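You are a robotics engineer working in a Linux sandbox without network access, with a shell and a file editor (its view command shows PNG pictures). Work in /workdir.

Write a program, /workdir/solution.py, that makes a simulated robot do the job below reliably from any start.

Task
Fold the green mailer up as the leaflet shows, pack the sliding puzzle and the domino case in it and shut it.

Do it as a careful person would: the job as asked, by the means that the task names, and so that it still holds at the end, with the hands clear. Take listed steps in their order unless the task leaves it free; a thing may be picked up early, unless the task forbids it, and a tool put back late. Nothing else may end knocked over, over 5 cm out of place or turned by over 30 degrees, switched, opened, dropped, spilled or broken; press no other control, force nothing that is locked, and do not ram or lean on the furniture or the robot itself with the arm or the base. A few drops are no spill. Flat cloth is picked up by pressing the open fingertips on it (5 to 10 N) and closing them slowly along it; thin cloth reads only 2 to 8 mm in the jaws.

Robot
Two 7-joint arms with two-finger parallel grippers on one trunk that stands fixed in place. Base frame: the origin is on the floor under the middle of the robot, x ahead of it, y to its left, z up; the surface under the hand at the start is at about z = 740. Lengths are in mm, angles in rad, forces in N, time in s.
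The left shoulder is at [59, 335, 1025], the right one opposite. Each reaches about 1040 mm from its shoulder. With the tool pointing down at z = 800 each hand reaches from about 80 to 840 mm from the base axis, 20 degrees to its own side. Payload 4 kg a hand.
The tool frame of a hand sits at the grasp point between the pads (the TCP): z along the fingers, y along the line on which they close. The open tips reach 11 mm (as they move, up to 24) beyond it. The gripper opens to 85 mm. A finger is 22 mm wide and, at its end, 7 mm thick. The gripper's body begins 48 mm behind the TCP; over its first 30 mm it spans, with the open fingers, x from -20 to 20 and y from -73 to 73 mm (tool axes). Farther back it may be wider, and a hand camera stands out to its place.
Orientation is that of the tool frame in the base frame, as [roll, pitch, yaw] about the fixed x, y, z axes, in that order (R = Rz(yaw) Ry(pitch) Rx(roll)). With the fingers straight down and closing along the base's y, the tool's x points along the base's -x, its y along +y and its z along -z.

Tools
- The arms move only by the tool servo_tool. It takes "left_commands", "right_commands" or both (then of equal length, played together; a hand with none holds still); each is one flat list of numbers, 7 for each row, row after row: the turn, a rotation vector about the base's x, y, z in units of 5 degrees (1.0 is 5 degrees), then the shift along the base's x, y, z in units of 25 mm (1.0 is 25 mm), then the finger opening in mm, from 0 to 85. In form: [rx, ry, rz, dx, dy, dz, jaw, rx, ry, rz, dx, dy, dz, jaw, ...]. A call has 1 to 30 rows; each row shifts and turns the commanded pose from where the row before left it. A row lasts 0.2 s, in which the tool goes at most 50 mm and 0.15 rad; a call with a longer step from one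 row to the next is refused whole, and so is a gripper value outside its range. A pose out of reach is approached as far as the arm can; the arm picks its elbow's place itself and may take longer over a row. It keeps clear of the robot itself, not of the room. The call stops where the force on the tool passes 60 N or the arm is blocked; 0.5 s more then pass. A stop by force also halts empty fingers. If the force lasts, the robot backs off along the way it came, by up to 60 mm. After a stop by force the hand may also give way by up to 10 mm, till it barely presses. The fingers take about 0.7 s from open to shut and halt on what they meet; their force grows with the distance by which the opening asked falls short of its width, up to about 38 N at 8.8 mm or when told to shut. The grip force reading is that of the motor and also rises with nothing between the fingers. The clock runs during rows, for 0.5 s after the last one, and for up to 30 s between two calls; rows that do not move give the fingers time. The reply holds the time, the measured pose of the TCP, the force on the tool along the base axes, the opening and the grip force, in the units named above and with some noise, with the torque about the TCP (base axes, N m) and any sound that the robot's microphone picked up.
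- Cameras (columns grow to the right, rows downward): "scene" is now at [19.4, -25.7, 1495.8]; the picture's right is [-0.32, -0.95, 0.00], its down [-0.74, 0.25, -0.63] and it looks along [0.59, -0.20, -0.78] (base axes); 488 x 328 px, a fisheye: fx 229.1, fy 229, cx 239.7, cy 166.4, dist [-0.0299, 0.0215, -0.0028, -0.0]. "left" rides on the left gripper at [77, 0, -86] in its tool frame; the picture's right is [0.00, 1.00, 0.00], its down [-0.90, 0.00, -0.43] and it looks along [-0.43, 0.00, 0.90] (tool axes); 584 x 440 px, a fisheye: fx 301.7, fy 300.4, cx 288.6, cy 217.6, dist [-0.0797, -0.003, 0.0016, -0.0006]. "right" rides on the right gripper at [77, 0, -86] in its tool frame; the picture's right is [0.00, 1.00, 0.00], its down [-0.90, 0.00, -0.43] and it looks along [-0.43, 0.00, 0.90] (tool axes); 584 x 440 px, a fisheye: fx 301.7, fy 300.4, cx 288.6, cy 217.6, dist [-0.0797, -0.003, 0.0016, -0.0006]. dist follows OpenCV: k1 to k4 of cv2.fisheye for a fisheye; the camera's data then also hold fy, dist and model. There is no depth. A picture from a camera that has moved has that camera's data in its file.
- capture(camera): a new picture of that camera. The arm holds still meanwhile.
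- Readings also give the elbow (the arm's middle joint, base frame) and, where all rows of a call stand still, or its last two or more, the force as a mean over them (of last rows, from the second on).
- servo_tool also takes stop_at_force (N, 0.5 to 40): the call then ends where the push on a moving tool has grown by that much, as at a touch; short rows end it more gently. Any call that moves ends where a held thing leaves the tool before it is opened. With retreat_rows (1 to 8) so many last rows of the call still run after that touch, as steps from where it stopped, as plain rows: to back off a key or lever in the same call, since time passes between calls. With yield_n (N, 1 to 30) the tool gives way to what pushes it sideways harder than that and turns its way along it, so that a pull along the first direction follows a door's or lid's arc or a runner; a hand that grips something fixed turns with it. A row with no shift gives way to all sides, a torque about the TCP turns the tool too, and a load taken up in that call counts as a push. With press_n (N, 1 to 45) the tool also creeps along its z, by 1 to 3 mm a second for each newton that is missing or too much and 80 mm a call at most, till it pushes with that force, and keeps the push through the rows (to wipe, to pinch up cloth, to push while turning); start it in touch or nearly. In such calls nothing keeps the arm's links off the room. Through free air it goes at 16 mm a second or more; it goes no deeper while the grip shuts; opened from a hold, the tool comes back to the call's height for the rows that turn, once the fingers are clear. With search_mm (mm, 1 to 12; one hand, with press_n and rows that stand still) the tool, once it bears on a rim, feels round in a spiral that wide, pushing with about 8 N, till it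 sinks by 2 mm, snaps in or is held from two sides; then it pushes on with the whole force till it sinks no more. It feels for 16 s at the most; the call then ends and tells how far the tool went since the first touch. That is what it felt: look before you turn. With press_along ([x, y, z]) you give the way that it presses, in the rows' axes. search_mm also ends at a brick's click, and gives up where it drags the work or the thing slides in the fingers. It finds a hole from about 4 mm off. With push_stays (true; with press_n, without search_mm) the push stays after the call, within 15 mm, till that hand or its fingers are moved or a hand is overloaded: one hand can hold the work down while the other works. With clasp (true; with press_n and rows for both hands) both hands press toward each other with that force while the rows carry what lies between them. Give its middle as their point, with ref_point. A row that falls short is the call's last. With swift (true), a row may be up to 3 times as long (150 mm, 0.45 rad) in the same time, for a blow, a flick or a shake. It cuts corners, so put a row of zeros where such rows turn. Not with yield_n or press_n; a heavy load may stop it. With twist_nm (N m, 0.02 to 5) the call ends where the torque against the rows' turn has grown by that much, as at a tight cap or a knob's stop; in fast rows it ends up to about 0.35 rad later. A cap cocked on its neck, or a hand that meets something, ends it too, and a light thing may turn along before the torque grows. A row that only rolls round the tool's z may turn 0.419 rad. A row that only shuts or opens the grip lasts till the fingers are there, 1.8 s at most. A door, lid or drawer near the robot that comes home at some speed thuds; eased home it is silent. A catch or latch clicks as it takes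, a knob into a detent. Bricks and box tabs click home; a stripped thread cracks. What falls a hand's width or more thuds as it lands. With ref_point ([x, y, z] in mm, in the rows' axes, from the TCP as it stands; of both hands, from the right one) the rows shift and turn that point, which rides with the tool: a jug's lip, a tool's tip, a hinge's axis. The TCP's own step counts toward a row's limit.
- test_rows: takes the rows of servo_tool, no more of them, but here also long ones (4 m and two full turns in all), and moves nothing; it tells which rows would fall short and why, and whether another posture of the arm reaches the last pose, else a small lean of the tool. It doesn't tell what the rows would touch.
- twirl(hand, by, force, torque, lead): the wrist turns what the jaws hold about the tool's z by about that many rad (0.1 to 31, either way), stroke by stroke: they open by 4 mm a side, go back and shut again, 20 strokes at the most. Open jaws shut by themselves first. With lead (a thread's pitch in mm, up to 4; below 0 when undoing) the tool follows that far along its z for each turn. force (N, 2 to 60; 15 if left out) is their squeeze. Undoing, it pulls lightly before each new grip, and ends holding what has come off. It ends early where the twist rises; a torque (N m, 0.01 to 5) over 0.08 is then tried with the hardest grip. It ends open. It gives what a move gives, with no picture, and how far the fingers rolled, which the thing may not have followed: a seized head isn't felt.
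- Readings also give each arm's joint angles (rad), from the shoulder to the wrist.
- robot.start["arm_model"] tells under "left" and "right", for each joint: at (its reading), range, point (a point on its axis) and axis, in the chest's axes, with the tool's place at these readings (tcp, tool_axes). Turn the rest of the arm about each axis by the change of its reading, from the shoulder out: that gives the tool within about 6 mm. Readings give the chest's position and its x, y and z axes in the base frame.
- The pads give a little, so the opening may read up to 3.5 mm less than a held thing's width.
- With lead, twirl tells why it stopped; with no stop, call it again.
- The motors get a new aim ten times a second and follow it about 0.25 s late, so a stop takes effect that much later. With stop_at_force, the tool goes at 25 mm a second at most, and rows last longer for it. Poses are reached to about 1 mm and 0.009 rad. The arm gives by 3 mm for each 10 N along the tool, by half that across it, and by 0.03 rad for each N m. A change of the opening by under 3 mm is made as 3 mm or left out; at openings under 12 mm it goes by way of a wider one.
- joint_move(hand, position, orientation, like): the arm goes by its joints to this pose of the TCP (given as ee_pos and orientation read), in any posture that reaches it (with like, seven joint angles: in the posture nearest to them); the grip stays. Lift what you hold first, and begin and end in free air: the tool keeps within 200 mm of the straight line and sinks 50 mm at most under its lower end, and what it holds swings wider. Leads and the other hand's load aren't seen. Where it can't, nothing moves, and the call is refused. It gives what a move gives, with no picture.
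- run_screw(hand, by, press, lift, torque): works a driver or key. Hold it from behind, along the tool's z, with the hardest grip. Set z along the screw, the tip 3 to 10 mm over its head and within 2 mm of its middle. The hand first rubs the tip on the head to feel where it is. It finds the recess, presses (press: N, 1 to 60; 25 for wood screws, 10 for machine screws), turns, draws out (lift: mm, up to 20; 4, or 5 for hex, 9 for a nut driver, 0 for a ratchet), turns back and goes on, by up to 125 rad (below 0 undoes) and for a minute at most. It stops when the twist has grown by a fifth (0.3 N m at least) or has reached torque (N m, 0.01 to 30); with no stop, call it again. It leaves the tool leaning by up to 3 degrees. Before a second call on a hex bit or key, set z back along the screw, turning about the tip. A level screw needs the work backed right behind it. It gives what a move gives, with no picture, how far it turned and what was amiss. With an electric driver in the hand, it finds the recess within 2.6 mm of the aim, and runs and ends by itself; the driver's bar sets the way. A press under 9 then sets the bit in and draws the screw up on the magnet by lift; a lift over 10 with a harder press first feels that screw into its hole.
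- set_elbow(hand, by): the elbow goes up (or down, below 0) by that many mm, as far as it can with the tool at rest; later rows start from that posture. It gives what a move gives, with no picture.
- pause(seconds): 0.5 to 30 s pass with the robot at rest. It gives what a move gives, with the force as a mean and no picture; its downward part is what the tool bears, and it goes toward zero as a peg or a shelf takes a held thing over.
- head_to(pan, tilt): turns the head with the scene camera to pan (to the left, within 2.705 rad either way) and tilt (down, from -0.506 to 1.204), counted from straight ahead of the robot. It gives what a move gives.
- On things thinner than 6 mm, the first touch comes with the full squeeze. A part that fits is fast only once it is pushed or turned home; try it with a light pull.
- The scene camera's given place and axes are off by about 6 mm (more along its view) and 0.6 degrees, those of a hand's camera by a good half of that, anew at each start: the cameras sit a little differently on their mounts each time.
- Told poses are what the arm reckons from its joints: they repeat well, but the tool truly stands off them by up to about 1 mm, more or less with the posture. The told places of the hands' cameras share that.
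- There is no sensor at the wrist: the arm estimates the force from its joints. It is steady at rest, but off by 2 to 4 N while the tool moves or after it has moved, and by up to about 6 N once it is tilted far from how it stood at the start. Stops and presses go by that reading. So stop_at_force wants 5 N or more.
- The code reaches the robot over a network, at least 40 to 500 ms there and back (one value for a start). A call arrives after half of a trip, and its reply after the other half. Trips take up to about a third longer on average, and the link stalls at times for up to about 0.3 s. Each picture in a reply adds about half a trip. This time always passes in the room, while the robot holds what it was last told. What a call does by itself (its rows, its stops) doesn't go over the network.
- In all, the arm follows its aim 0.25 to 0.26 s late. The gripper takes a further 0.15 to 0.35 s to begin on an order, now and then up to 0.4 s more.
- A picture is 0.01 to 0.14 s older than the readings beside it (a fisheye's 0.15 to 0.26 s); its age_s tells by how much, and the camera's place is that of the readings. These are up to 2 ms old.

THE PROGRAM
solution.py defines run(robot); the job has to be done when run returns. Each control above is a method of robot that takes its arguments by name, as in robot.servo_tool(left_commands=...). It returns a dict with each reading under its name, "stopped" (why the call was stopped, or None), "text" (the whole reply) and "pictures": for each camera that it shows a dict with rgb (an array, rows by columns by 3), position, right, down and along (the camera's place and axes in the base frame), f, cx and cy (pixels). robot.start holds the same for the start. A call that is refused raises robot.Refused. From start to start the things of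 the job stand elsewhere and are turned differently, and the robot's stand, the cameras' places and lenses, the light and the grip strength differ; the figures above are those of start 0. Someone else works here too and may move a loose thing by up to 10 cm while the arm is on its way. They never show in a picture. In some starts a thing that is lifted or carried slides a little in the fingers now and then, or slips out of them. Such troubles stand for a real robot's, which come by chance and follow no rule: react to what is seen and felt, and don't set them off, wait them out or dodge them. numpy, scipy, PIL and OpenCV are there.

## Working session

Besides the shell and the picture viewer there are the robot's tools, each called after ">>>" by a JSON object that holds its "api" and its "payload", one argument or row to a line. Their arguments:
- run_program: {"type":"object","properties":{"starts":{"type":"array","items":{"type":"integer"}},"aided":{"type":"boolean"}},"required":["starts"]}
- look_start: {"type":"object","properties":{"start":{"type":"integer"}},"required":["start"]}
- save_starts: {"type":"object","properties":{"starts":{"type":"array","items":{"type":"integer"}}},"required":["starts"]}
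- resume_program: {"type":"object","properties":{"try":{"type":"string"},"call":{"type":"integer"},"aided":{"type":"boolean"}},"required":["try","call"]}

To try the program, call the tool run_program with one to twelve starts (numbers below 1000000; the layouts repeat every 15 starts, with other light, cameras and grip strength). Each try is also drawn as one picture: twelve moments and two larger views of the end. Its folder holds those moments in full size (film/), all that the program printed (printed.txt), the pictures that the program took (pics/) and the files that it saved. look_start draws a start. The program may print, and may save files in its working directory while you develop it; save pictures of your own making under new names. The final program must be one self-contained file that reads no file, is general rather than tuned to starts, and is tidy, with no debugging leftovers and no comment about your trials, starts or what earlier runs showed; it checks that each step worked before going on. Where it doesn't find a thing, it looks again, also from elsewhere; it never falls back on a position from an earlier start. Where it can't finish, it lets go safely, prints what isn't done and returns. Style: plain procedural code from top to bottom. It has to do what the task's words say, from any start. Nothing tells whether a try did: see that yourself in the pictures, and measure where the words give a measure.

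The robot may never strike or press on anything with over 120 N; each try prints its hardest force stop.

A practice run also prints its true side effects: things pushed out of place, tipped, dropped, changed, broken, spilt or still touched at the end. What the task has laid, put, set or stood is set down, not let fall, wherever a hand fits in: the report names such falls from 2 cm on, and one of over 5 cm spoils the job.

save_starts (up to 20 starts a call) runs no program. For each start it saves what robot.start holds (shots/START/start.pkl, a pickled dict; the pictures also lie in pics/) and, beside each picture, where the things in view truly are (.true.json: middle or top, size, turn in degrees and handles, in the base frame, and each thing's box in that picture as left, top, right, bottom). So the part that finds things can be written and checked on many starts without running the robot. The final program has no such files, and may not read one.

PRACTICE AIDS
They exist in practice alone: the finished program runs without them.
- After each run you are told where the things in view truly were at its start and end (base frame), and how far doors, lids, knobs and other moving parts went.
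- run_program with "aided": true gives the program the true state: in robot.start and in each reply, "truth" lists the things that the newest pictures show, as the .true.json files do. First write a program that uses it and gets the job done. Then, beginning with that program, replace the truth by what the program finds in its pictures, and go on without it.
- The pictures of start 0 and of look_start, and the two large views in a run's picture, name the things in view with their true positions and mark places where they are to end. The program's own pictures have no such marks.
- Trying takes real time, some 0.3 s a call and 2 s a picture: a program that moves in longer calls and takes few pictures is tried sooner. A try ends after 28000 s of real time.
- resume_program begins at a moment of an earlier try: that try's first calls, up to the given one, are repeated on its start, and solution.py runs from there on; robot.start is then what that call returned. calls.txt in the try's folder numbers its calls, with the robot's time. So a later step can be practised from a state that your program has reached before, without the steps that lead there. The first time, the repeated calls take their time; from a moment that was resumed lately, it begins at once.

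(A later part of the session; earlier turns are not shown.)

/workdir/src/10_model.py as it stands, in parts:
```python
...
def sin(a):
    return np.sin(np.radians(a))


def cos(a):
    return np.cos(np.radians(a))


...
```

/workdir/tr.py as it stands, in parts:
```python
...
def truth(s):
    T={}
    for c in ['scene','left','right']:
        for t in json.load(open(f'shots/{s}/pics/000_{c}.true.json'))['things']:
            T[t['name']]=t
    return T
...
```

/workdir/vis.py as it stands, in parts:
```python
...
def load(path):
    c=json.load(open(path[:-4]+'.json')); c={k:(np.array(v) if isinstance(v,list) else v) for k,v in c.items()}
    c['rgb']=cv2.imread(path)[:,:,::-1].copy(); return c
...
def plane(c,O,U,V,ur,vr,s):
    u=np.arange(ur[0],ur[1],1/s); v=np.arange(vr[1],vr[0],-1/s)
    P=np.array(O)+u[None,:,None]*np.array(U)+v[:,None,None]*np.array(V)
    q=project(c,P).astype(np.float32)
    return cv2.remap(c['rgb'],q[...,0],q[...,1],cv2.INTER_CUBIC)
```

```bash
cd /workdir && ls runs | tail -20 && ls runs/042* runs/044_start8 && cat runs/044_start8/log.txt | head -60 && ls shots/0 shots/0/pics
```

```text
028_start4
029_start4
030_start4
031_start4
032_start4
033_start4
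034_start4
035_start4
036_start4
037_start4
038_start4
039_start4
040_start4
041_start4
042_start4
043_start0
043_start9
044_start13
044_start27
044_start8
runs/042_start4:
calls.txt
film
film.png
log.txt
pics
printed.txt
saved.pkl
solution.py
states.pkl

runs/044_start8:
calls.txt
cap003.pkl
cap005.pkl
cap007.pkl
cap010.pkl
cap012.pkl
cap014.pkl
cap016.pkl
film
film.png
log.txt
notes.txt
pics
printed.txt
saved.pkl
solution.py
== 1 servo_tool probe {'right_commands': [-0.006083489287601969, -6.009013773731054e-07, -0.0022637679933442375, 0.31733333333339714, -1.17200
t: 2.4
left_ee_pos: [534.5, 94.4, 1019.5]
left_orientation: [-3.14, 0.0, -3.14]
left_ft_force: [0.5, 0.1, -1.3]
left_wrist_torque: [0.02, 0.13, 0.01]
left_opening: 85.2
left_finger_force: 0.1
left_joint angles: [0.171, 0.611, -0.548, 1.182, 0.305, 1.428, 2.461]
left_elbow: [296.0, 296.0, 1370.9]
right_ee_pos: [499.2, -350.8, 1011.2]
right_orientation: [3.136, 0.0, -3.141]
right_ft_force: [1.6, -2.2, 0.0]
right_wrist_torque: [0.4, 0.15, -0.01]
right_opening: 85.2
right_finger_force: 0.0
right_joint angles: [-0.792, 0.698, -1.342, 1.524, 0.677, 1.459, 2.569]
right_elbow: [239.1, -526.1, 1351.0]
right joints allow a turn about the tool's z of: [6.283, -0.873]
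chest position: [-0.0, -0.2, 1024.8]
chest axes: [[1.0, 0.0, 0.0], [0.0, 1.0, 0.0], [0.0, 0.0, 1.0]]
head pan, tilt: [0.133, 0.75]
== 2 servo_tool probe {'left_commands': [0.006083493595397898, 1.6148231835363564e-06, -0.0060834833082102115, 1.4066666666664878, -0.88546615
t: 3.9
left_ee_pos: [640.4, 28.7, 981.0]
left_orientation: [-3.141, -0.002, -3.14]
left_ft_force: [-1.5, 1.0, 0.3]
left_wrist_torque: [-0.06, -0.13, -0.08]
left_opening: 85.2
left_finger_force: 0.0
left_joint angles: [0.361, 0.981, -0.478, 0.552, 0.393, 1.658, 2.532]
left_elbow: [388.0, 212.1, 1261.1]
right_ee_pos: [499.0, -350.4, 1011.5]
right_orientation: [3.141, 0.001, 3.142]
right_ft_force: [2.3, -1.0, -0.1]
right_wrist_torque: [0.27, 0.27, -0.07]
right_opening: 85.2
right_finger_force: 0.0
right_joint angles: [-0.789, 0.695, -1.342, 1.525, 0.679, 1.457, 2.566]
right_elbow: [239.0, -525.2, 1352.1]
left joints allow a turn about the tool's z of: [0.524, -5.934]
chest position: [-0.1, -0.2, 1024.8]
chest axes: [[1.0, 0.0, 0.0001], [0.0, 1.0, 0.0], [-0.0001, 0.0, 1.0]]
head pan, tilt: [0.133, 0.75]
== 3 capture probe>cap {'camera': 'left'}
taken
== 4 servo_tool probe {'left_commands': [0.0, 0.0, 1.4999999999999998, 0.0, 0.0, -0.26666666666666516, 85.0, 0.0, 0.0, 1.4999999999999998, 0.0
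t: 7.7
left_ee_pos: [640.5, 28.0, 900.9]
left_orientation: [3.138, -0.002, -1.568]
left_ft_force: [0.0, 2.0, 0.3]
left_wrist_torque: [-0.36, 0.15, 0.04]
left_opening: 85.2
left_finger_force: 0.0
left_joint angles: [0.405, 0.976, -0.211, 0.777, 0.173, 1.405, 1.014]
left_elbow: [382.1, 198.0, 1261.9]
right_ee_pos: [499.1, -350.3, 1011.4]
right_orientation: [3.14, 0.0, 3.142]
right_ft_force: [2.6, -1.0, -0.3]
right_wrist_torque: [0.28, 0.32, -0.07]
shots/0:
pics
start.pkl

shots/0/pics:
000_left.json
000_left.png
000_left.true.json
000_right.json
000_right.png
000_right.true.json
000_scene.json
000_scene.png
000_scene.true.json
```

View /workdir/start0/pics/000_scene.png

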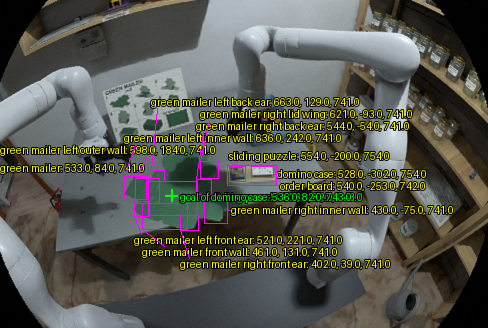

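```bash
cd /workdir && cat > /tmp/a.py <<'E'
import pickle,cv2,numpy as np,glob
ims=[]
for r in ('044_start8','044_start27','044_start13'):
    fs=sorted(glob.glob(f'runs/{r}/cap*.pkl'))
    print(r,[f[-10:] for f in fs])
    for f in fs[-2:]:
        n,p,T,seen,snap=pickle.load(open(f,'rb'))
        ims.append(np.asarray(p['rgb'])[:,:,::-1]); print(n,p['position'],[ (k,T[k]) for k in ('sliding puzzle','domino case','order board') if k in T])
cv2.imwrite('v/m.png',np.vstack([np.hstack(ims[i:i+2]) for i in (0,2,4)]))
E
python3 /tmp/a.py; cat tr.py vis.py; cat shots/0/pics/000_scene.true.json | python3 -c "
import json,sys
d=json.load(sys.stdin)
for t in (d if isinstance(d,list) else d.get('things',d)): print(t)"
```

```text
044_start8 ['cap003.pkl', 'cap005.pkl', 'cap007.pkl', 'cap010.pkl', 'cap012.pkl', 'cap014.pkl', 'cap016.pkl']
right [ 521.7 -198.6 1097.5] [('sliding puzzle', {'name': 'sliding puzzle', 'centre': [648.0, -266.0, 754.0], 'size': [56.0, 56.0, 18.0], 'yaw': 168.0, 'tilt': 0, 'foot_top_z': [745.0, 762.0]}), ('domino case', {'name': 'domino case', 'centre': [620.0, -367.0, 754.0], 'size': [42.0, 84.0, 18.0], 'yaw': 161.0, 'tilt': 0, 'foot_top_z': [745.0, 763.0]}), ('order board', {'name': 'order board', 'centre': [633.0, -319.0, 742.0], 'size': [85.0, 200.0, 5.0], 'yaw': 164.0, 'tilt': 0, 'foot_top_z': [740.0, 745.0]})]
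right [ 565.6 -315.2  966.9] [('sliding puzzle', {'name': 'sliding puzzle', 'centre': [648.0, -266.0, 754.0], 'size': [56.0, 56.0, 18.0], 'yaw': 168.0, 'tilt': 0, 'foot_top_z': [745.0, 762.0]}), ('domino case', {'name': 'domino case', 'centre': [620.0, -367.0, 754.0], 'size': [42.0, 84.0, 18.0], 'yaw': 161.0, 'tilt': 0, 'foot_top_z': [745.0, 763.0]}), ('order board', {'name': 'order board', 'centre': [633.0, -319.0, 742.0], 'size': [85.0, 200.0, 5.0], 'yaw': 164.0, 'tilt': 0, 'foot_top_z': [740.0, 745.0]})]
044_start27 ['cap003.pkl', 'cap005.pkl', 'cap007.pkl', 'cap010.pkl', 'cap012.pkl', 'cap014.pkl', 'cap016.pkl']
right [ 522.2 -200.2 1097.3] [('sliding puzzle', {'name': 'sliding puzzle', 'centre': [526.0, -179.0, 754.0], 'size': [56.0, 56.0, 18.0], 'yaw': 21.0, 'tilt': 0, 'foot_top_z': [745.0, 762.0]}), ('domino case', {'name': 'domino case', 'centre': [495.0, -79.0, 754.0], 'size': [42.0, 84.0, 18.0], 'yaw': 14.0, 'tilt': 0, 'foot_top_z': [745.0, 763.0]}), ('order board', {'name': 'order board', 'centre': [510.0, -127.0, 742.0], 'size': [85.0, 200.0, 5.0], 'yaw': 17.0, 'tilt': 0, 'foot_top_z': [740.0, 745.0]})]
right [ 441.6 -128.8  966.4] [('sliding puzzle', {'name': 'sliding puzzle', 'centre': [526.0, -179.0, 754.0], 'size': [56.0, 56.0, 18.0], 'yaw': 21.0, 'tilt': 0, 'foot_top_z': [745.0, 762.0]}), ('domino case', {'name': 'domino case', 'centre': [495.0, -79.0, 754.0], 'size': [42.0, 84.0, 18.0], 'yaw': 14.0, 'tilt': 0, 'foot_top_z': [745.0, 763.0]}), ('order board', {'name': 'order board', 'centre': [510.0, -127.0, 742.0], 'size': [85.0, 200.0, 5.0], 'yaw': 17.0, 'tilt': 0, 'foot_top_z': [740.0, 745.0]})]
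044_start13 ['cap003.pkl']
left [ 562.5  243.9 1067. ] [('sliding puzzle', {'name': 'sliding puzzle', 'centre': [735.0, -13.0, 754.0], 'size': [56.0, 56.0, 18.0], 'yaw': -144.0, 'tilt': 0, 'foot_top_z': [745.0, 762.0]}), ('domino case', {'name': 'domino case', 'centre': [790.0, -102.0, 754.0], 'size': [42.0, 84.0, 18.0], 'yaw': -151.0, 'tilt': 0, 'foot_top_z': [745.0, 763.0]})]
import json,sys,numpy as np,pickle
def truth(s):
    T={}
    for c in ['scene','left','right']:
        for t in json.load(open(f'shots/{s}/pics/000_{c}.true.json'))['things']:
            T[t['name']]=t
    return T
if __name__=='__main__':
  for s in range(15):
    T=truth(s)
    d=pickle.load(open(f'shots/{s}/start.pkl','rb'))
    print(s,[(k[:6],T[k]['centre'],T[k]['size'],T[k]['yaw']) for k in ['green mailer','sliding puzzle','domino case'] if k in T], T['green mailer inside']['size'],d['chest position'])
  names=set()
  for s in range(15): names|=set(truth(s))
  print(names)
  for s in [0,1,2]:
    T=truth(s); m=T['green mailer']; a=np.radians(m['yaw']); R=np.array([[np.cos(a),-np.sin(a)],[np.sin(a),np.cos(a)]]); c=np.array(m['centre'][:2])
    for k,t in T.items():
        if 'pivot' in t:
            f=lambda p: np.round(R.T@(np.array(p[:2])-c),1)
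            print(s,k,'piv',f(t['pivot']),t['pivot'][2],'cen',f(t['centre']),'h',[f(h) for h in t.get('handles',[])],'ax',np.round(R.T@np.array(t['axis'][:2]),2),t['shut_open'])
import numpy as np, cv2, json
def load(path):
    c=json.load(open(path[:-4]+'.json')); c={k:(np.array(v) if isinstance(v,list) else v) for k,v in c.items()}
    c['rgb']=cv2.imread(path)[:,:,::-1].copy(); return c
def project(c,P):
    d=np.asarray(P,float)-c['position']
    x,y,z=d@c['right'],d@c['down'],d@c['along']
    r=np.hypot(x,y)+1e-9; t=np.arctan2(r,z); k=c['dist']
    td=t*(1+k[0]*t**2+k[1]*t**4+k[2]*t**6+k[3]*t**8)
    return np.stack([c['cx']+c['f']*td*x/r,c['cy']+c['fy']*td*y/r],-1)
def plane(c,O,U,V,ur,vr,s):
    u=np.arange(ur[0],ur[1],1/s); v=np.arange(vr[1],vr[0],-1/s)
    P=np.array(O)+u[None,:,None]*np.array(U)+v[:,None,None]*np.array(V)
    q=project(c,P).astype(np.float32)
    return cv2.remap(c['rgb'],q[...,0],q[...,1],cv2.INTER_CUBIC)
{'name': 'green mailer', 'centre': [533.0, 84.0, 741.0], 'size': [176.0, 109.0, 3.0], 'yaw': -123.0, 'tilt': 0, 'foot_top_z': [740.0, 743.0], 'box': [148, 181, 197, 215]}
{'name': 'sliding puzzle', 'centre': [554.0, -200.0, 754.0], 'size': [56.0, 56.0, 18.0], 'yaw': 170.0, 'tilt': 0, 'foot_top_z': [745.0, 762.0], 'box': [229, 166, 245, 181]}
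{'name': 'green mailer inside', 'top': [536.0, 82.0, 743.0], 'size': [132.0, 82.0], 'yaw': -123.0}
{'name': 'domino case', 'centre': [528.0, -302.0, 754.0], 'size': [42.0, 84.0, 18.0], 'yaw': 163.0, 'tilt': 0, 'foot_top_z': [745.0, 763.0], 'box': [251, 166, 273, 177]}
{'name': 'order board', 'centre': [540.0, -253.0, 742.0], 'size': [85.0, 200.0, 5.0], 'yaw': 166.0, 'tilt': 0, 'foot_top_z': [740.0, 745.0], 'box': [227, 165, 276, 185]}
{'name': 'green mailer left front ear', 'centre': [521.0, 221.0, 741.0], 'handles': [[535.0, 235.0, 741.0]], 'moves': 'turns', 'axis': [0.84, -0.55, 0.0], 'pivot': [507.0, 202.0, 741.0], 'now': -0.0, 'shut_open': [90.0, 0.0], 'box': [134, 201, 149, 216]}
{'name': 'green mailer front wall', 'centre': [461.0, 131.0, 741.0], 'moves': 'turns', 'axis': [0.55, 0.84, 0.0], 'pivot': [487.0, 114.0, 741.0], 'now': 0.0, 'shut_open': [90.0, 0.0], 'box': [142, 203, 187, 229]}
{'name': 'green mailer left outer wall', 'centre': [598.0, 184.0, 741.0], 'moves': 'turns', 'axis': [0.84, -0.55, 0.0], 'pivot': [581.0, 158.0, 741.0], 'now': -0.0, 'shut_open': [90.0, 0.0], 'box': [135, 178, 159, 203]}
{'name': 'green mailer left wall top', 'centre': [617.0, 214.0, 741.0], 'moves': 'turns', 'axis': [0.84, -0.55, 0.0], 'pivot': [615.0, 211.0, 741.0], 'now': 0.0, 'shut_open': [90.0, 0.0]}
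{'name': 'green mailer left inner wall', 'centre': [636.0, 242.0, 741.0], 'handles': [[649.0, 262.0, 741.0]], 'moves': 'turns', 'axis': [0.84, -0.55, 0.0], 'pivot': [619.0, 216.0, 741.0], 'now': 0.0, 'shut_open': [90.0, 0.0], 'box': [124, 176, 146, 199]}
{'name': 'green mailer right inner wall', 'centre': [430.0, -75.0, 741.0], 'handles': [[417.0, -94.0, 741.0]], 'moves': 'turns', 'axis': [-0.84, 0.55, 0.0], 'pivot': [447.0, -49.0, 741.0], 'now': 0.0, 'shut_open': [90.0, 0.0], 'box': [204, 196, 227, 223]}
{'name': 'green mailer right back ear', 'centre': [544.0, -54.0, 741.0], 'handles': [[531.0, -67.0, 741.0]], 'moves': 'turns', 'axis': [-0.84, 0.55, 0.0], 'pivot': [559.0, -35.0, 741.0], 'now': 0.0, 'shut_open': [90.0, 0.0], 'box': [196, 179, 211, 194]}
{'name': 'green mailer right lid wing', 'centre': [621.0, -93.0, 741.0], 'handles': [[618.0, -118.0, 741.0]], 'moves': 'turns', 'axis': [-0.84, 0.55, 0.0], 'pivot': [632.0, -73.0, 741.0], 'now': 0.0, 'shut_open': [90.0, 0.0], 'box': [200, 161, 218, 178]}
{'name': 'green mailer right wall top', 'centre': [448.0, -46.0, 741.0], 'moves': 'turns', 'axis': [-0.84, 0.55, 0.0], 'pivot': [450.0, -43.0, 741.0], 'now': 0.0, 'shut_open': [90.0, 0.0]}
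{'name': 'green mailer left back ear', 'centre': [663.0, 129.0, 741.0], 'handles': [[670.0, 146.0, 741.0]], 'moves': 'turns', 'axis': [0.84, -0.55, 0.0], 'pivot': [652.0, 108.0, 741.0], 'now': 0.0, 'shut_open': [90.0, 0.0], 'box': [151, 170, 164, 181]}
{'name': 'green mailer right front ear', 'centre': [402.0, 39.0, 741.0], 'handles': [[396.0, 21.0, 741.0]], 'moves': 'turns', 'axis': [-0.84, 0.55, 0.0], 'pivot': [414.0, 60.0, 741.0], 'now': -0.0, 'shut_open': [90.0, 0.0], 'box': [180, 215, 198, 230]}Traceback (most recent call last):
  File "/tmp/a.py", line 9, in <module>
    cv2.imwrite('v/m.png',np.vstack([np.hstack(ims[i:i+2]) for i in (0,2,4)]))
                          ~~~~~~~~~^^^^^^^^^^^^^^^^^^^^^^^^^^^^^^^^^^^^^^^^^^
    return _nx.concatenate(arrs, 0, dtype=dtype, casting=casting)
           ~~~~~~~~~~~~~~~^^^^^^^^^^^^^^^^^^^^^^^^^^^^^^^^^^^^^^^
ValueError: all the input array dimensions except for the concatenation axis must match exactly, but along dimension 1, the array at index 0 has size 1168 and the array at index 2 has size 584
```

View /workdir/v/m.png

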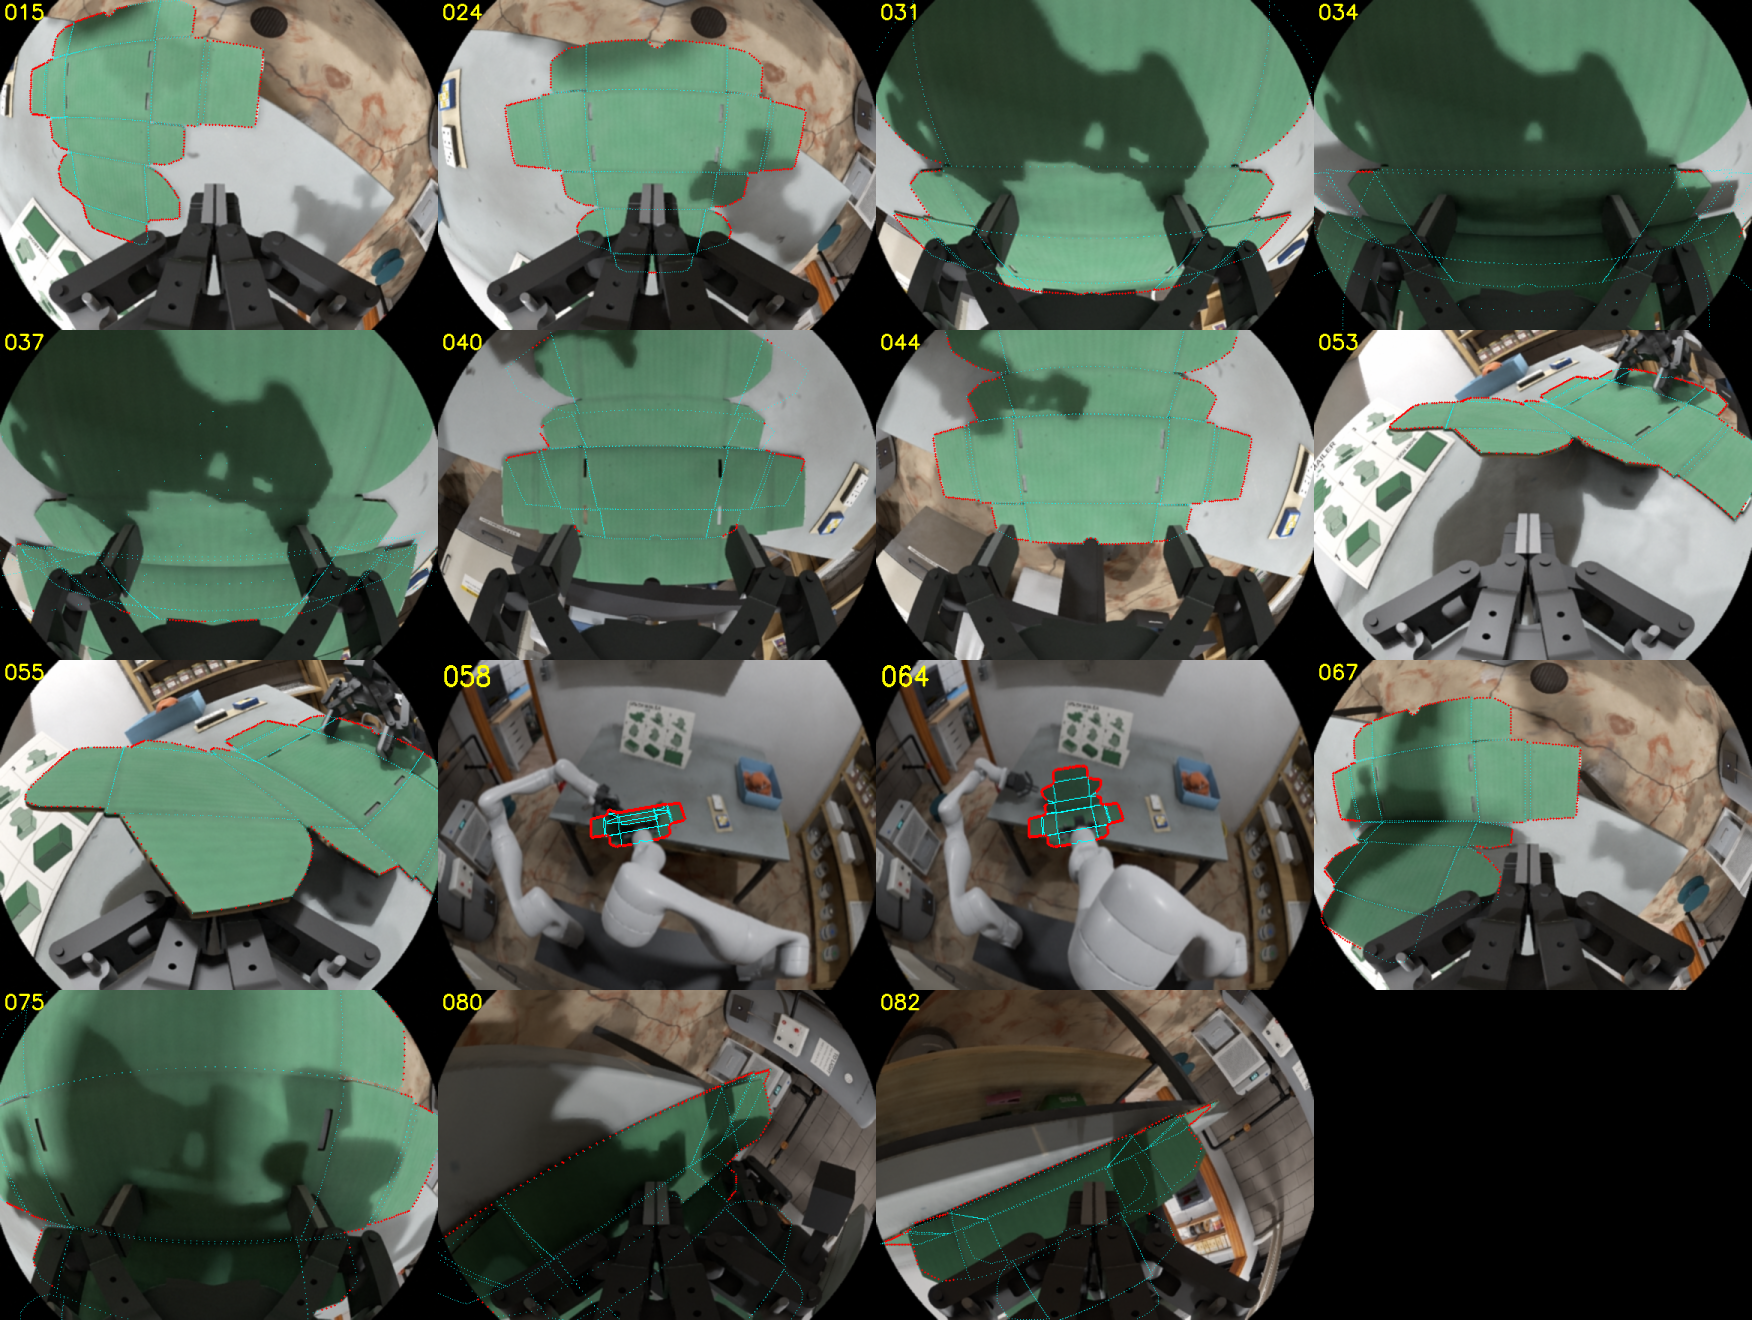

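```bash
cd /workdir && cat > /tmp/a.py <<'E'
import pickle,cv2,numpy as np,glob
ims=[]
for r in ('044_start8','044_start27'):
    fs=sorted(glob.glob(f'runs/{r}/cap*.pkl'))
    for f in fs[-2:]:
        n,p,T,seen,snap=pickle.load(open(f,'rb'))
        ims.append(np.asarray(p['rgb'])[:,:,::-1])
cv2.imwrite('v/m.png',np.vstack([np.hstack(ims[i:i+2]) for i in (0,2)]))
E
python3 /tmp/a.py
```

```text
(no output)
```

View /workdir/v/m.png

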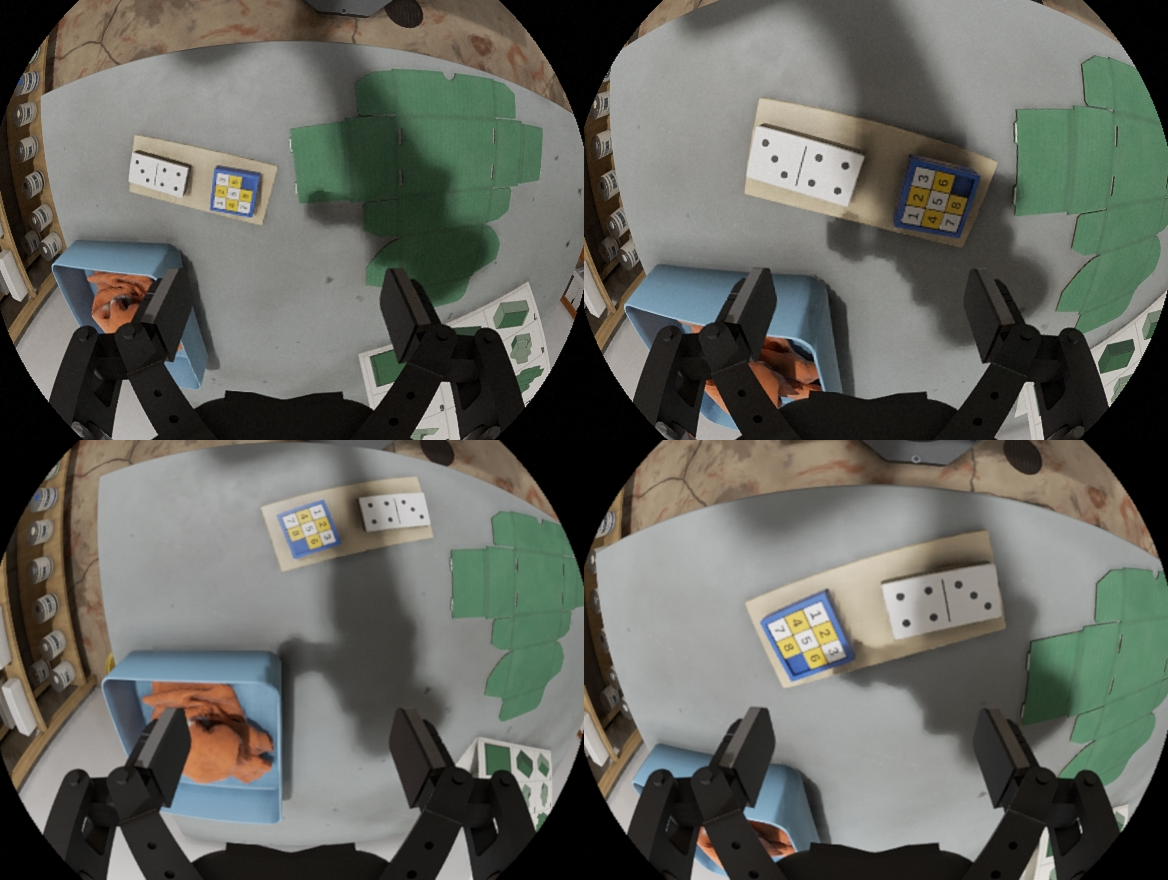

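```bash
cd /workdir && cat > /tmp/a.py <<'E'
import pickle,cv2,numpy as np,glob
from vis import *
ims=[]
for r in ('044_start8','044_start27'):
    fs=sorted(glob.glob(f'runs/{r}/cap*.pkl'))
    for f in fs[-2:]:
        n,p,T,seen,snap=pickle.load(open(f,'rb'))
        c={k:(np.array(v) if isinstance(v,list) else v) for k,v in p.items()}
        col=[]
        for nm in ('sliding puzzle','domino case'):
            t=T[nm]; a=np.radians(t['yaw']); U=[np.cos(a),np.sin(a),0]; V=[-np.sin(a),np.cos(a),0]
            im=plane(c,t['centre'][:2]+[763],U,V,(-50,50),(-55,55),4)[:,:,::-1].copy()
            for k in range(0,400,40): im[::8,k]=(0,0,255)
            for k in range(20,440,40): im[k,::8]=(0,0,255)
            col.append(im)
        ims.append(np.vstack(col))
cv2.imwrite('v/m.png',np.hstack(ims))
# all layouts, from the start pictures
from tr import truth
rows=[]
for s in range(15):
    T=truth(s); d=pickle.load(open(f'shots/{s}/start.pkl','rb')); c={k:(np.array(v) if isinstance(v,list) else v) for k,v in d['pictures']['right'].items()}
    col=[]
    for nm in ('sliding puzzle','domino case'):
        t=T[nm]; a=np.radians(t['yaw']); U=[np.cos(a),np.sin(a),0]; V=[-np.sin(a),np.cos(a),0]
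        col.append(plane(c,t['centre'][:2]+[763],U,V,(-50,50),(-55,55),1.05)[:,:,::-1])
    rows.append(np.vstack(col))
a=np.hstack(rows); m=cv2.imread('v/m.png'); a=np.pad(a,((0,0),(0,m.shape[1]-a.shape[1]),(0,0))); cv2.imwrite('v/m.png',np.vstack([m,a]))
E
PYTHONPATH=. python3 /tmp/a.py
```

```text
Traceback (most recent call last):
  File "/tmp/a.py", line 1, in <module>
    import pickle,cv2,numpy as np,glob
ModuleNotFoundError: No module named 'cv2'
```

View /workdir/v/m.png

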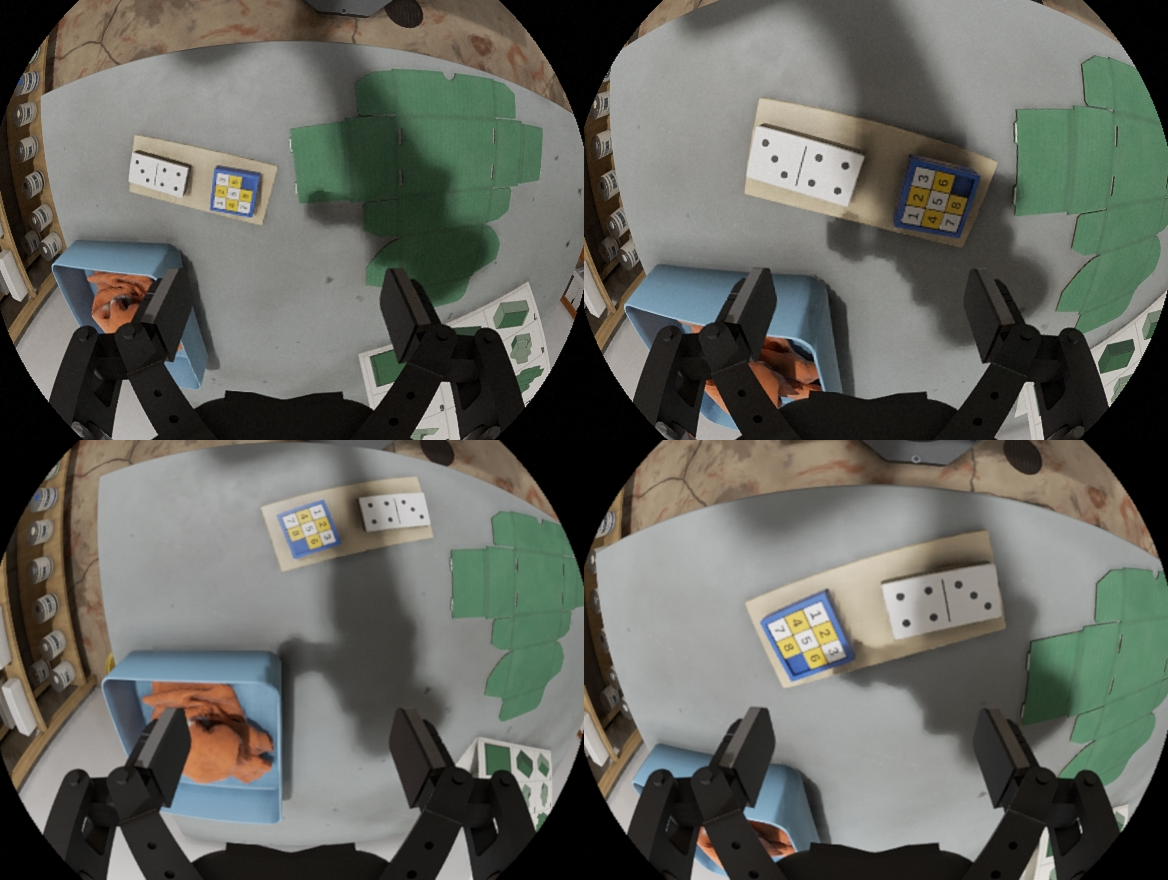

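```bash
cd /workdir && cp /tmp/a.py ./ti0.py && python3 ti0.py && echo ok
```

```text
ok
```

View /workdir/v/m.png

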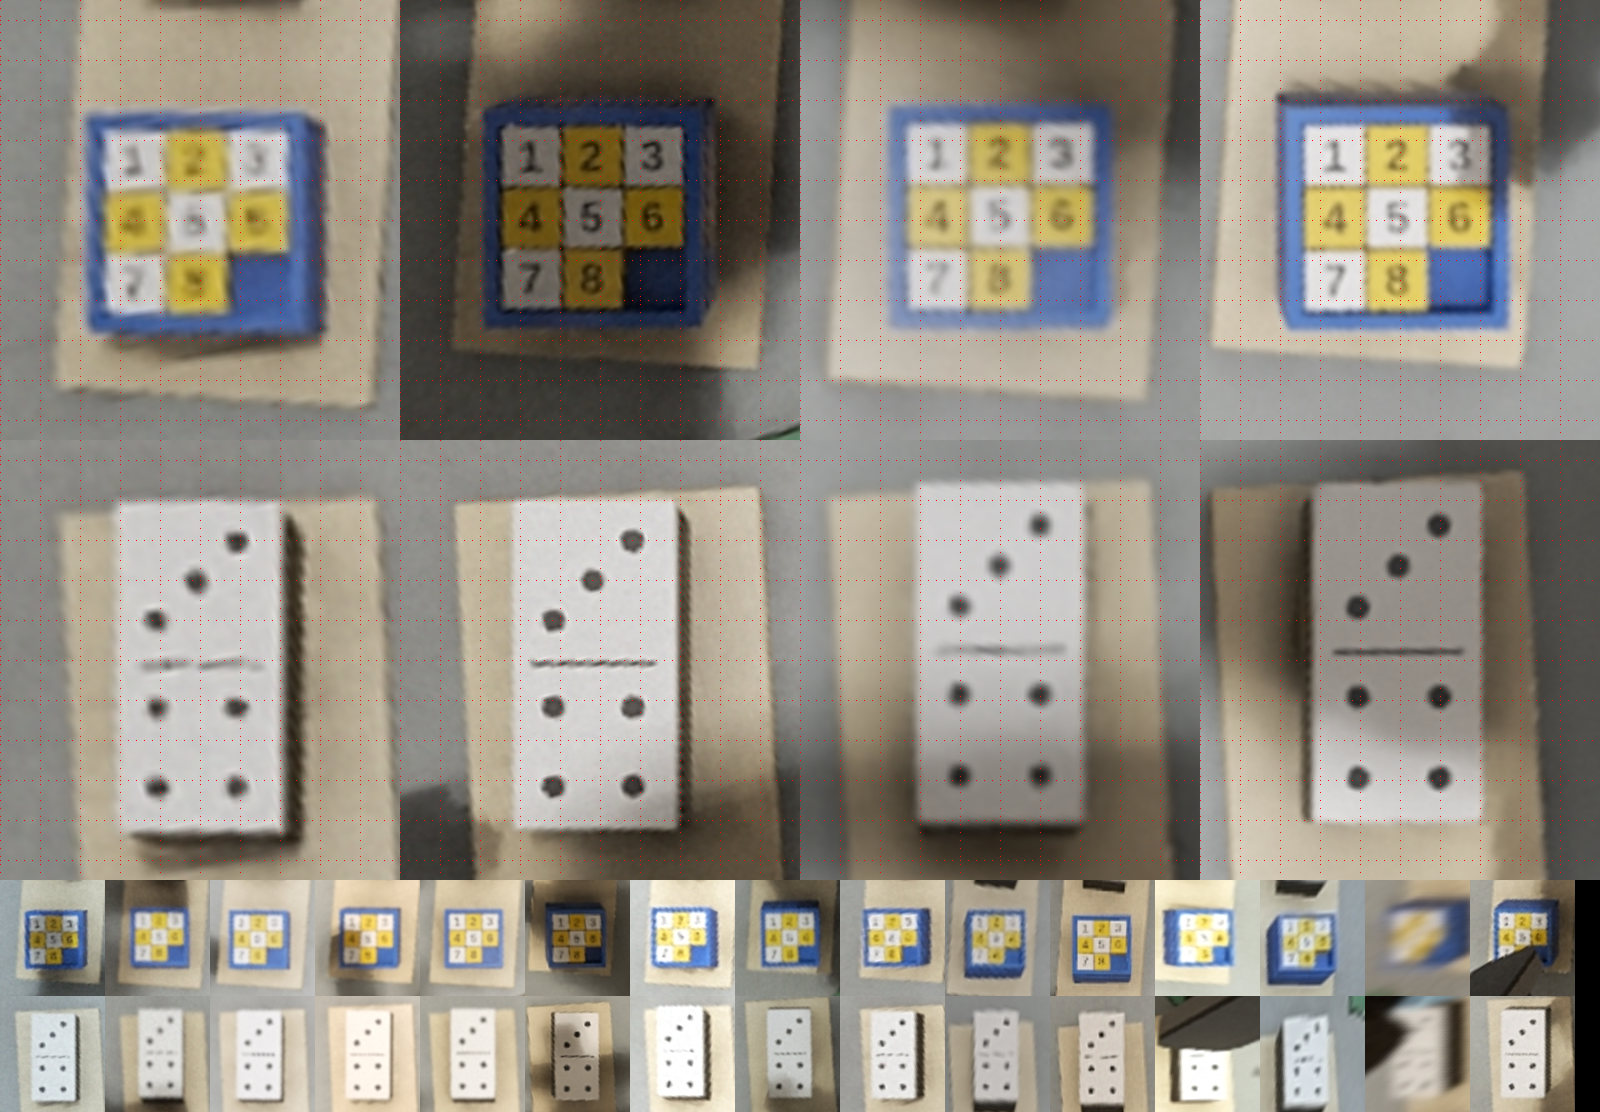

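```bash
cd /workdir && for r in 043_start9 033_start4 035_start4 037_start4 038_start4 039_start4 042_start4; do echo "=== $r"; grep -E '^\[|heard' runs/$r/printed.txt | cut -c1-190; done
```

```text
=== 043_start9
[34] top bw=91 fw=4 | box [ 0.1 55.2 56. ] -68.0 91
[37] free bw=41 fw=1 | box [-0. 13. 38.] -68.0 42
[44] flat bw=38 fw=1 | box [-0.2 -1.5  1. ] -68.0 0
[55] under fw=1 bw=38 | box [0. 0. 1.] -68.0 0
[58] deep fw=1 lbe=-28 lid=-7 llw=1 bw=147 | box [0. 0. 1.] -68.0 0
[64] off llw=1 lbe=-11 fw=1 bw=87 | box [0. 0. 1.] -68.0 0
[80] deep fw=144 bw=85 rfe=-22 lfe=-22 lbe=-11 rbe=-13 llw=1 | box [0.3 8.5 1. ] -65.0 0
[82] free fw=86 bw=85 lbe=-11 lfe=-10 rfe=-10 llw=1 rbe=-13 | box [0.3 8.5 1. ] -65.0 0
[ 0.6  0.3  0.1 -0.2  0.2 -0.3  0. ]
=== 033_start4
[135] 40 fw=90 lfe=95 rfe=94 row=39 lbe=91 low=1 bw=83 rbe=90 | box [0. 4. 3.] -89.0 1
[138] deep fw=90 rfe=94 row=89 lfe=95 rbe=90 lbe=91 low=1 bw=82 | box [0. 2. 2.] -90.0 0
[140] free fw=90 lfe=95 row=47 rfe=94 lbe=91 low=1 bw=82 rbe=90 | box [0. 2. 2.] -90.0 0
[143] 2 fw=90 riw=1 rwt=1 lfe=95 row=70 rfe=94 rbe=90 lbe=91 low=1 bw=81 | box [0. 2. 2.] -90.0 0
[145] 4 rwt=23 fw=90 riw=12 row=91 rfe=95 lfe=95 rbe=91 lbe=91 low=1 bw=81 | box [-1.  2.  2.] -90.0 0
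[147] 6 rwt=71 riw=31 row=90 fw=90 rfe=95 rbe=91 lfe=95 bw=82 lbe=91 low=1 | box [0. 2. 2.] -90.0 0
[149] 8 riw=79 row=88 rwt=76 rfe=91 fw=90 rbe=89 lfe=95 bw=82 lbe=91 | box [1. 2. 2.] -90.0 0
[151] 10 riw=110 row=90 rwt=70 rfe=90 fw=90 rbe=90 lfe=95 lbe=91 bw=82 | box [1. 2. 2.] -90.0 0
[153] shut riw=110 row=90 rwt=70 rfe=90 fw=90 rbe=90 lfe=95 lbe=91 bw=82 | box [1. 2. 2.] -90.0 0
[155] open row=89 riw=100 rwt=66 rfe=89 fw=90 rbe=89 lfe=95 lbe=91 bw=82 | box [0. 2. 2.] -90.0 0
[157] open row=88 riw=90 rwt=59 rfe=89 fw=90 rbe=89 lfe=95 lbe=91 bw=82 | box [0. 2. 2.] -90.0 0
[159] free fw=90 lfe=95 riw=63 lbe=91 rwt=40 bw=82 rfe=89 rbe=87 | box [0. 2. 2.] -90.0 0
=== 035_start4
[173] 0 rwt=75 fw=90 riw=104 row=90 lfe=95 rfe=90 rbe=90 lbe=91 bw=83 | box [0. 0. 2.] -90.0 0
[175] 1 rwt=79 fw=90 riw=100 row=90 lfe=95 rfe=90 rbe=91 lbe=91 bw=83 | box [0. 0. 2.] -90.0 0
   ! heard: click, click
[177] 2 rwt=80 fw=90 riw=100 row=90 lfe=95 rfe=90 rbe=91 lbe=91 bw=87 | box [0. 0. 2.] -90.0 0
[179] 3 rwt=88 fw=90 riw=92 row=90 lfe=95 rfe=90 rbe=90 lbe=91 bw=87 | box [0. 0. 1.] -90.0 0
[181] 4 rwt=92 fw=90 row=90 riw=88 lfe=95 rfe=90 rbe=90 lbe=91 bw=87 | box [0. 0. 2.] -90.0 0
[183] free fw=90 lfe=95 rwt=91 lbe=91 bw=88 riw=88 row=90 rfe=90 | box [0. 0. 2.] -90.0 0
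=== 037_start4
[ 0.1  0.3 -0.2 -0.  -0.2  0.   0. ]
[-0.2 -0.7 -0.4  0.1 -0.   0.2  0.1]
[182] up fw=91 liw=6 lwt=7 riw=91 rwt=88 row=90 rbe=90 low=20 bw=88 lfe=95 lbe=91 | box [1. 1. 2.] -90.0 1
[184] in liw=1 fw=90 low=43 riw=91 rwt=88 row=90 lfe=95 lbe=91 rbe=90 llw=1 bw=88 | box [4. 1. 2.] -91.0 0
[187] deep low=89 fw=91 lbe=91 lfe=95 liw=1 riw=91 rwt=88 row=90 llw=1 bw=88 | box [ 1. -0.  2.] -90.0 1
[189] free fw=91 liw=1 riw=91 rwt=88 row=90 rbe=90 low=47 bw=88 lfe=95 lbe=91 | box [ 1. -0.  2.] -90.0 1
[192] 6 lwt=91 liw=10 low=90 fw=90 lfe=95 lbe=91 riw=91 rwt=88 row=90 llw=1 bw=88 rbe=90 | box [0. 0. 2.] -90.0 0
[194] crimp lwt=98 liw=63 low=89 lfe=89 fw=90 lbe=89 riw=91 rwt=88 row=90 llw=1 bw=88 rbe=90 | box [-2.  0.  2.] -90.0 0
[201] slid lwt=93 liw=70 low=89 lfe=89 fw=90 lbe=89 riw=91 rwt=88 row=90 llw=1 bw=88 rbe=90 | box [-2.  0.  2.] -90.0 0
[205] open fw=90 liw=43 llw=1 riw=91 rwt=88 lwt=55 row=90 lfe=89 lbe=89 low=51 rbe=90 bw=88 | box [0. 0. 2.] -90.0 0
[214] free fw=90 riw=91 rwt=88 row=90 llw=1 bw=88 lfe=89 liw=43 lbe=90 lwt=55 | box [0. 0. 2.] -90.0 0
=== 038_start4
[192] 6 lwt=90 liw=10 low=90 fw=90 lfe=95 lbe=91 riw=91 rwt=88 row=90 llw=1 bw=88 rbe=90 | box [0. 0. 2.] -90.0 0
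[195] 9 liw=59 low=90 lwt=98 lfe=91 fw=90 lbe=91 riw=91 rwt=88 row=90 bw=88 llw=1 rbe=90 | box [ 1. -0.  2.] -90.0 0
[197] 10 low=89 liw=84 lwt=83 lfe=89 fw=90 lbe=89 riw=91 rwt=88 row=90 llw=1 bw=88 rbe=90 | box [ 1. -0.  2.] -90.0 0
[199] crimp liw=109 low=90 lwt=72 lfe=90 fw=90 lbe=90 riw=91 rwt=88 row=90 llw=1 bw=88 rbe=90 | box [ 1. -0.  2.] -90.0 0
   ! heard: click, click
[205] slid low=90 liw=97 lfe=90 lwt=83 lbe=90 fw=90 riw=92 rwt=88 row=90 bw=89 rbe=90 llw=1 | box [ 1. -0.  2.] -90.0 0
[209] open fw=90 lwt=84 llw=1 riw=92 rwt=88 row=90 liw=96 low=90 lfe=90 lbe=90 bw=89 | box [ 1. -0.  2.] -90.0 0
[218] free fw=90 riw=92 rwt=88 row=90 llw=1 bw=89 lfe=90 liw=86 lwt=93 low=90 | box [ 1. -0.  2.] -90.0 0
=== 039_start4
[220] carried fw=90 riw=92 rwt=88 row=90 bw=89 lfe=90 liw=86 lwt=93 low=90 lbe=90 | box [2. 1. 2.] -90.0 0
[576.0, 158.0, 742.0]
[ 0.3 -0.3  0.5 -0.1  0.1 -0.   0. ]
[225] 3 llw=73 fw=91 riw=92 rwt=88 lwt=93 row=90 lbe=90 low=90 liw=86 lid=6 bw=91 lfe=90 | box [2. 1. 3.] -90.0 2
[227] 5 llw=132 fw=90 lwt=93 riw=92 rwt=88 row=90 lbe=90 rbe=90 liw=86 low=90 | box [2. 1. 2.] -90.0 0
[230] deep llw=171 fw=90 riw=92 rwt=88 row=90 lwt=93 lbe=90 liw=86 low=90 bw=90 | box [2. 1. 2.] -90.0 0
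[233] free fw=90 riw=92 rwt=88 row=90 llw=100 bw=90 lfe=90 liw=86 lwt=93 lid=1 low=90 lbe=90 | box [2. 1. 2.] -90.0 0
[-0.4 -0.2 -0.1 -0.2  0.2 -0.   0.1]
[-0.2 -0.3  0.1  0.  -0.1 -0.1  0.1]
[247] 3 rlw=48 fw=91 liw=86 lwt=93 rwt=88 low=90 llw=100 lbe=90 row=90 riw=92 lid=13 bw=91 | box [-0. -1.  3.] -91.0 2
[249] 5 rlw=132 fw=90 rwt=88 liw=86 lwt=93 low=90 riw=92 row=90 lbe=90 bw=91 | box [-4.  1.  2.] -89.0 0
[252] deep rlw=171 fw=90 lid=-1 liw=86 lwt=93 low=90 rwt=88 lbe=90 riw=92 bw=90 row=90 | box [-1.  0.  2.] -90.0 0
[255] free fw=90 liw=86 lwt=93 low=90 lbe=90 rlw=99 bw=90 llw=100 riw=92 rwt=88 row=90 | box [-1.  0.  2.] -90.0 0
[ 0.1 -0.5  0.  -0.   0.  -0.   0.1]
[265] held rwt=88 row=90 riw=92 rlw=99 fw=90 bw=90 llw=100 lwt=93 liw=86 lfe=90 | box [0. 0. 2.] -90.0 0
[268] 3 rwt=88 rlw=99 tf=4 row=90 riw=92 lid=38 fw=90 bw=91 llw=100 lwt=93 liw=86 low=90 | box [0. 0. 1.] -90.0 0
[270] 6 rwt=88 tf=17 rlw=99 row=90 riw=92 fw=90 lid=88 llw=99 lwt=93 liw=86 low=90 bw=91 | box [0. 0. 1.] -90.0 0
[272] 8 rwt=88 rlw=99 row=90 riw=92 tf=6 lid=82 fw=91 llw=99 lwt=93 liw=86 bw=91 low=90 | box [0. 0. 1.] -90.0 0
[274] 10 rwt=88 rlw=99 lid=67 row=90 riw=92 tf=5 llw=99 fw=91 lwt=93 bw=91 liw=86 low=90 | box [0. 0. 1.] -90.0 0
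[276] 12 rwt=88 lid=87 rlw=99 row=90 riw=92 tf=5 fw=91 lwt=93 llw=99 bw=91 liw=86 low=90 | box [0. 0. 1.] -90.0 0
[278] 13 rwt=88 rlw=99 tf=5 row=90 lid=87 riw=92 fw=91 llw=99 lwt=93 liw=86 bw=91 low=90 | box [0. 0. 1.] -90.0 0
[280] 14 rwt=88 tf=25 fw=91 rlw=99 lid=87 row=90 riw=92 llw=99 lwt=93 liw=86 low=90 bw=91 | box [0. 0. 1.] -90.0 0
[282] free rwt=88 rlw=99 tf=10 row=90 riw=92 lid=61 llw=99 fw=91 bw=91 lwt=93 liw=86 low=90 | box [0. 0. 1.] -90.0 0
=== 042_start4
[270] deep tf=115 rwt=88 row=90 lid=-18 rlw=99 llw=100 fw=90 bw=86 lwt=93 lbe=90 liw=86 low=90 | box [0. 0. 1.] -90.0 0
[274] free rwt=88 row=90 riw=92 rlw=99 tf=67 fw=90 lid=-6 bw=89 llw=100 lwt=93 liw=86 lfe=90 | box [0. 0. 2.] -90.0 0
[277] lid tf=66 rwt=88 rlw=99 row=90 riw=92 lid=48 llw=100 fw=90 lwt=93 bw=91 liw=86 low=90 | box [0. 0. 1.] -90.0 0
[279] (52, 110) tf=110 rwt=88 rlw=99 lid=50 row=90 llw=100 fw=90 lwt=93 bw=91 liw=86 low=90 | box [0. 0. 1.] -90.0 0
[281] (59, 110) tf=111 rwt=88 rlw=99 lid=55 row=90 riw=92 fw=90 llw=100 lwt=93 liw=86 bw=91 low=90 | box [0. 0. 1.] -90.0 0
[283] (67, 109) tf=108 rwt=88 rlw=99 lid=66 row=90 fw=90 llw=100 lwt=93 liw=86 bw=91 low=90 | box [0. 0. 1.] -90.0 0
[285] open tf=104 rwt=88 rlw=99 row=90 lid=65 fw=88 llw=99 lwt=93 liw=86 low=90 bw=91 | box [0. 0. 1.] -90.0 0
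[287] down rwt=88 tf=98 rlw=99 row=90 lid=79 fw=89 llw=99 lwt=93 liw=86 low=90 bw=91 | box [0. 0. 1.] -90.0 0
[289] home rwt=88 fw=89 row=90 tf=88 rlw=99 lid=91 llw=99 lwt=93 liw=86 low=90 bw=91 | box [0. 0. 1.] -90.0 0
[291] free rwt=88 row=90 rlw=99 lid=91 tf=88 fw=89 bw=91 lwt=93 llw=99 liw=86 low=90 | box [0. 0. 2.] -90.0 0
[293] free rwt=88 row=90 rlw=99 lid=91 tf=88 fw=89 bw=91 lwt=93 llw=99 liw=86 low=90 | box [-0. -1.  2.] -90.0 0
```

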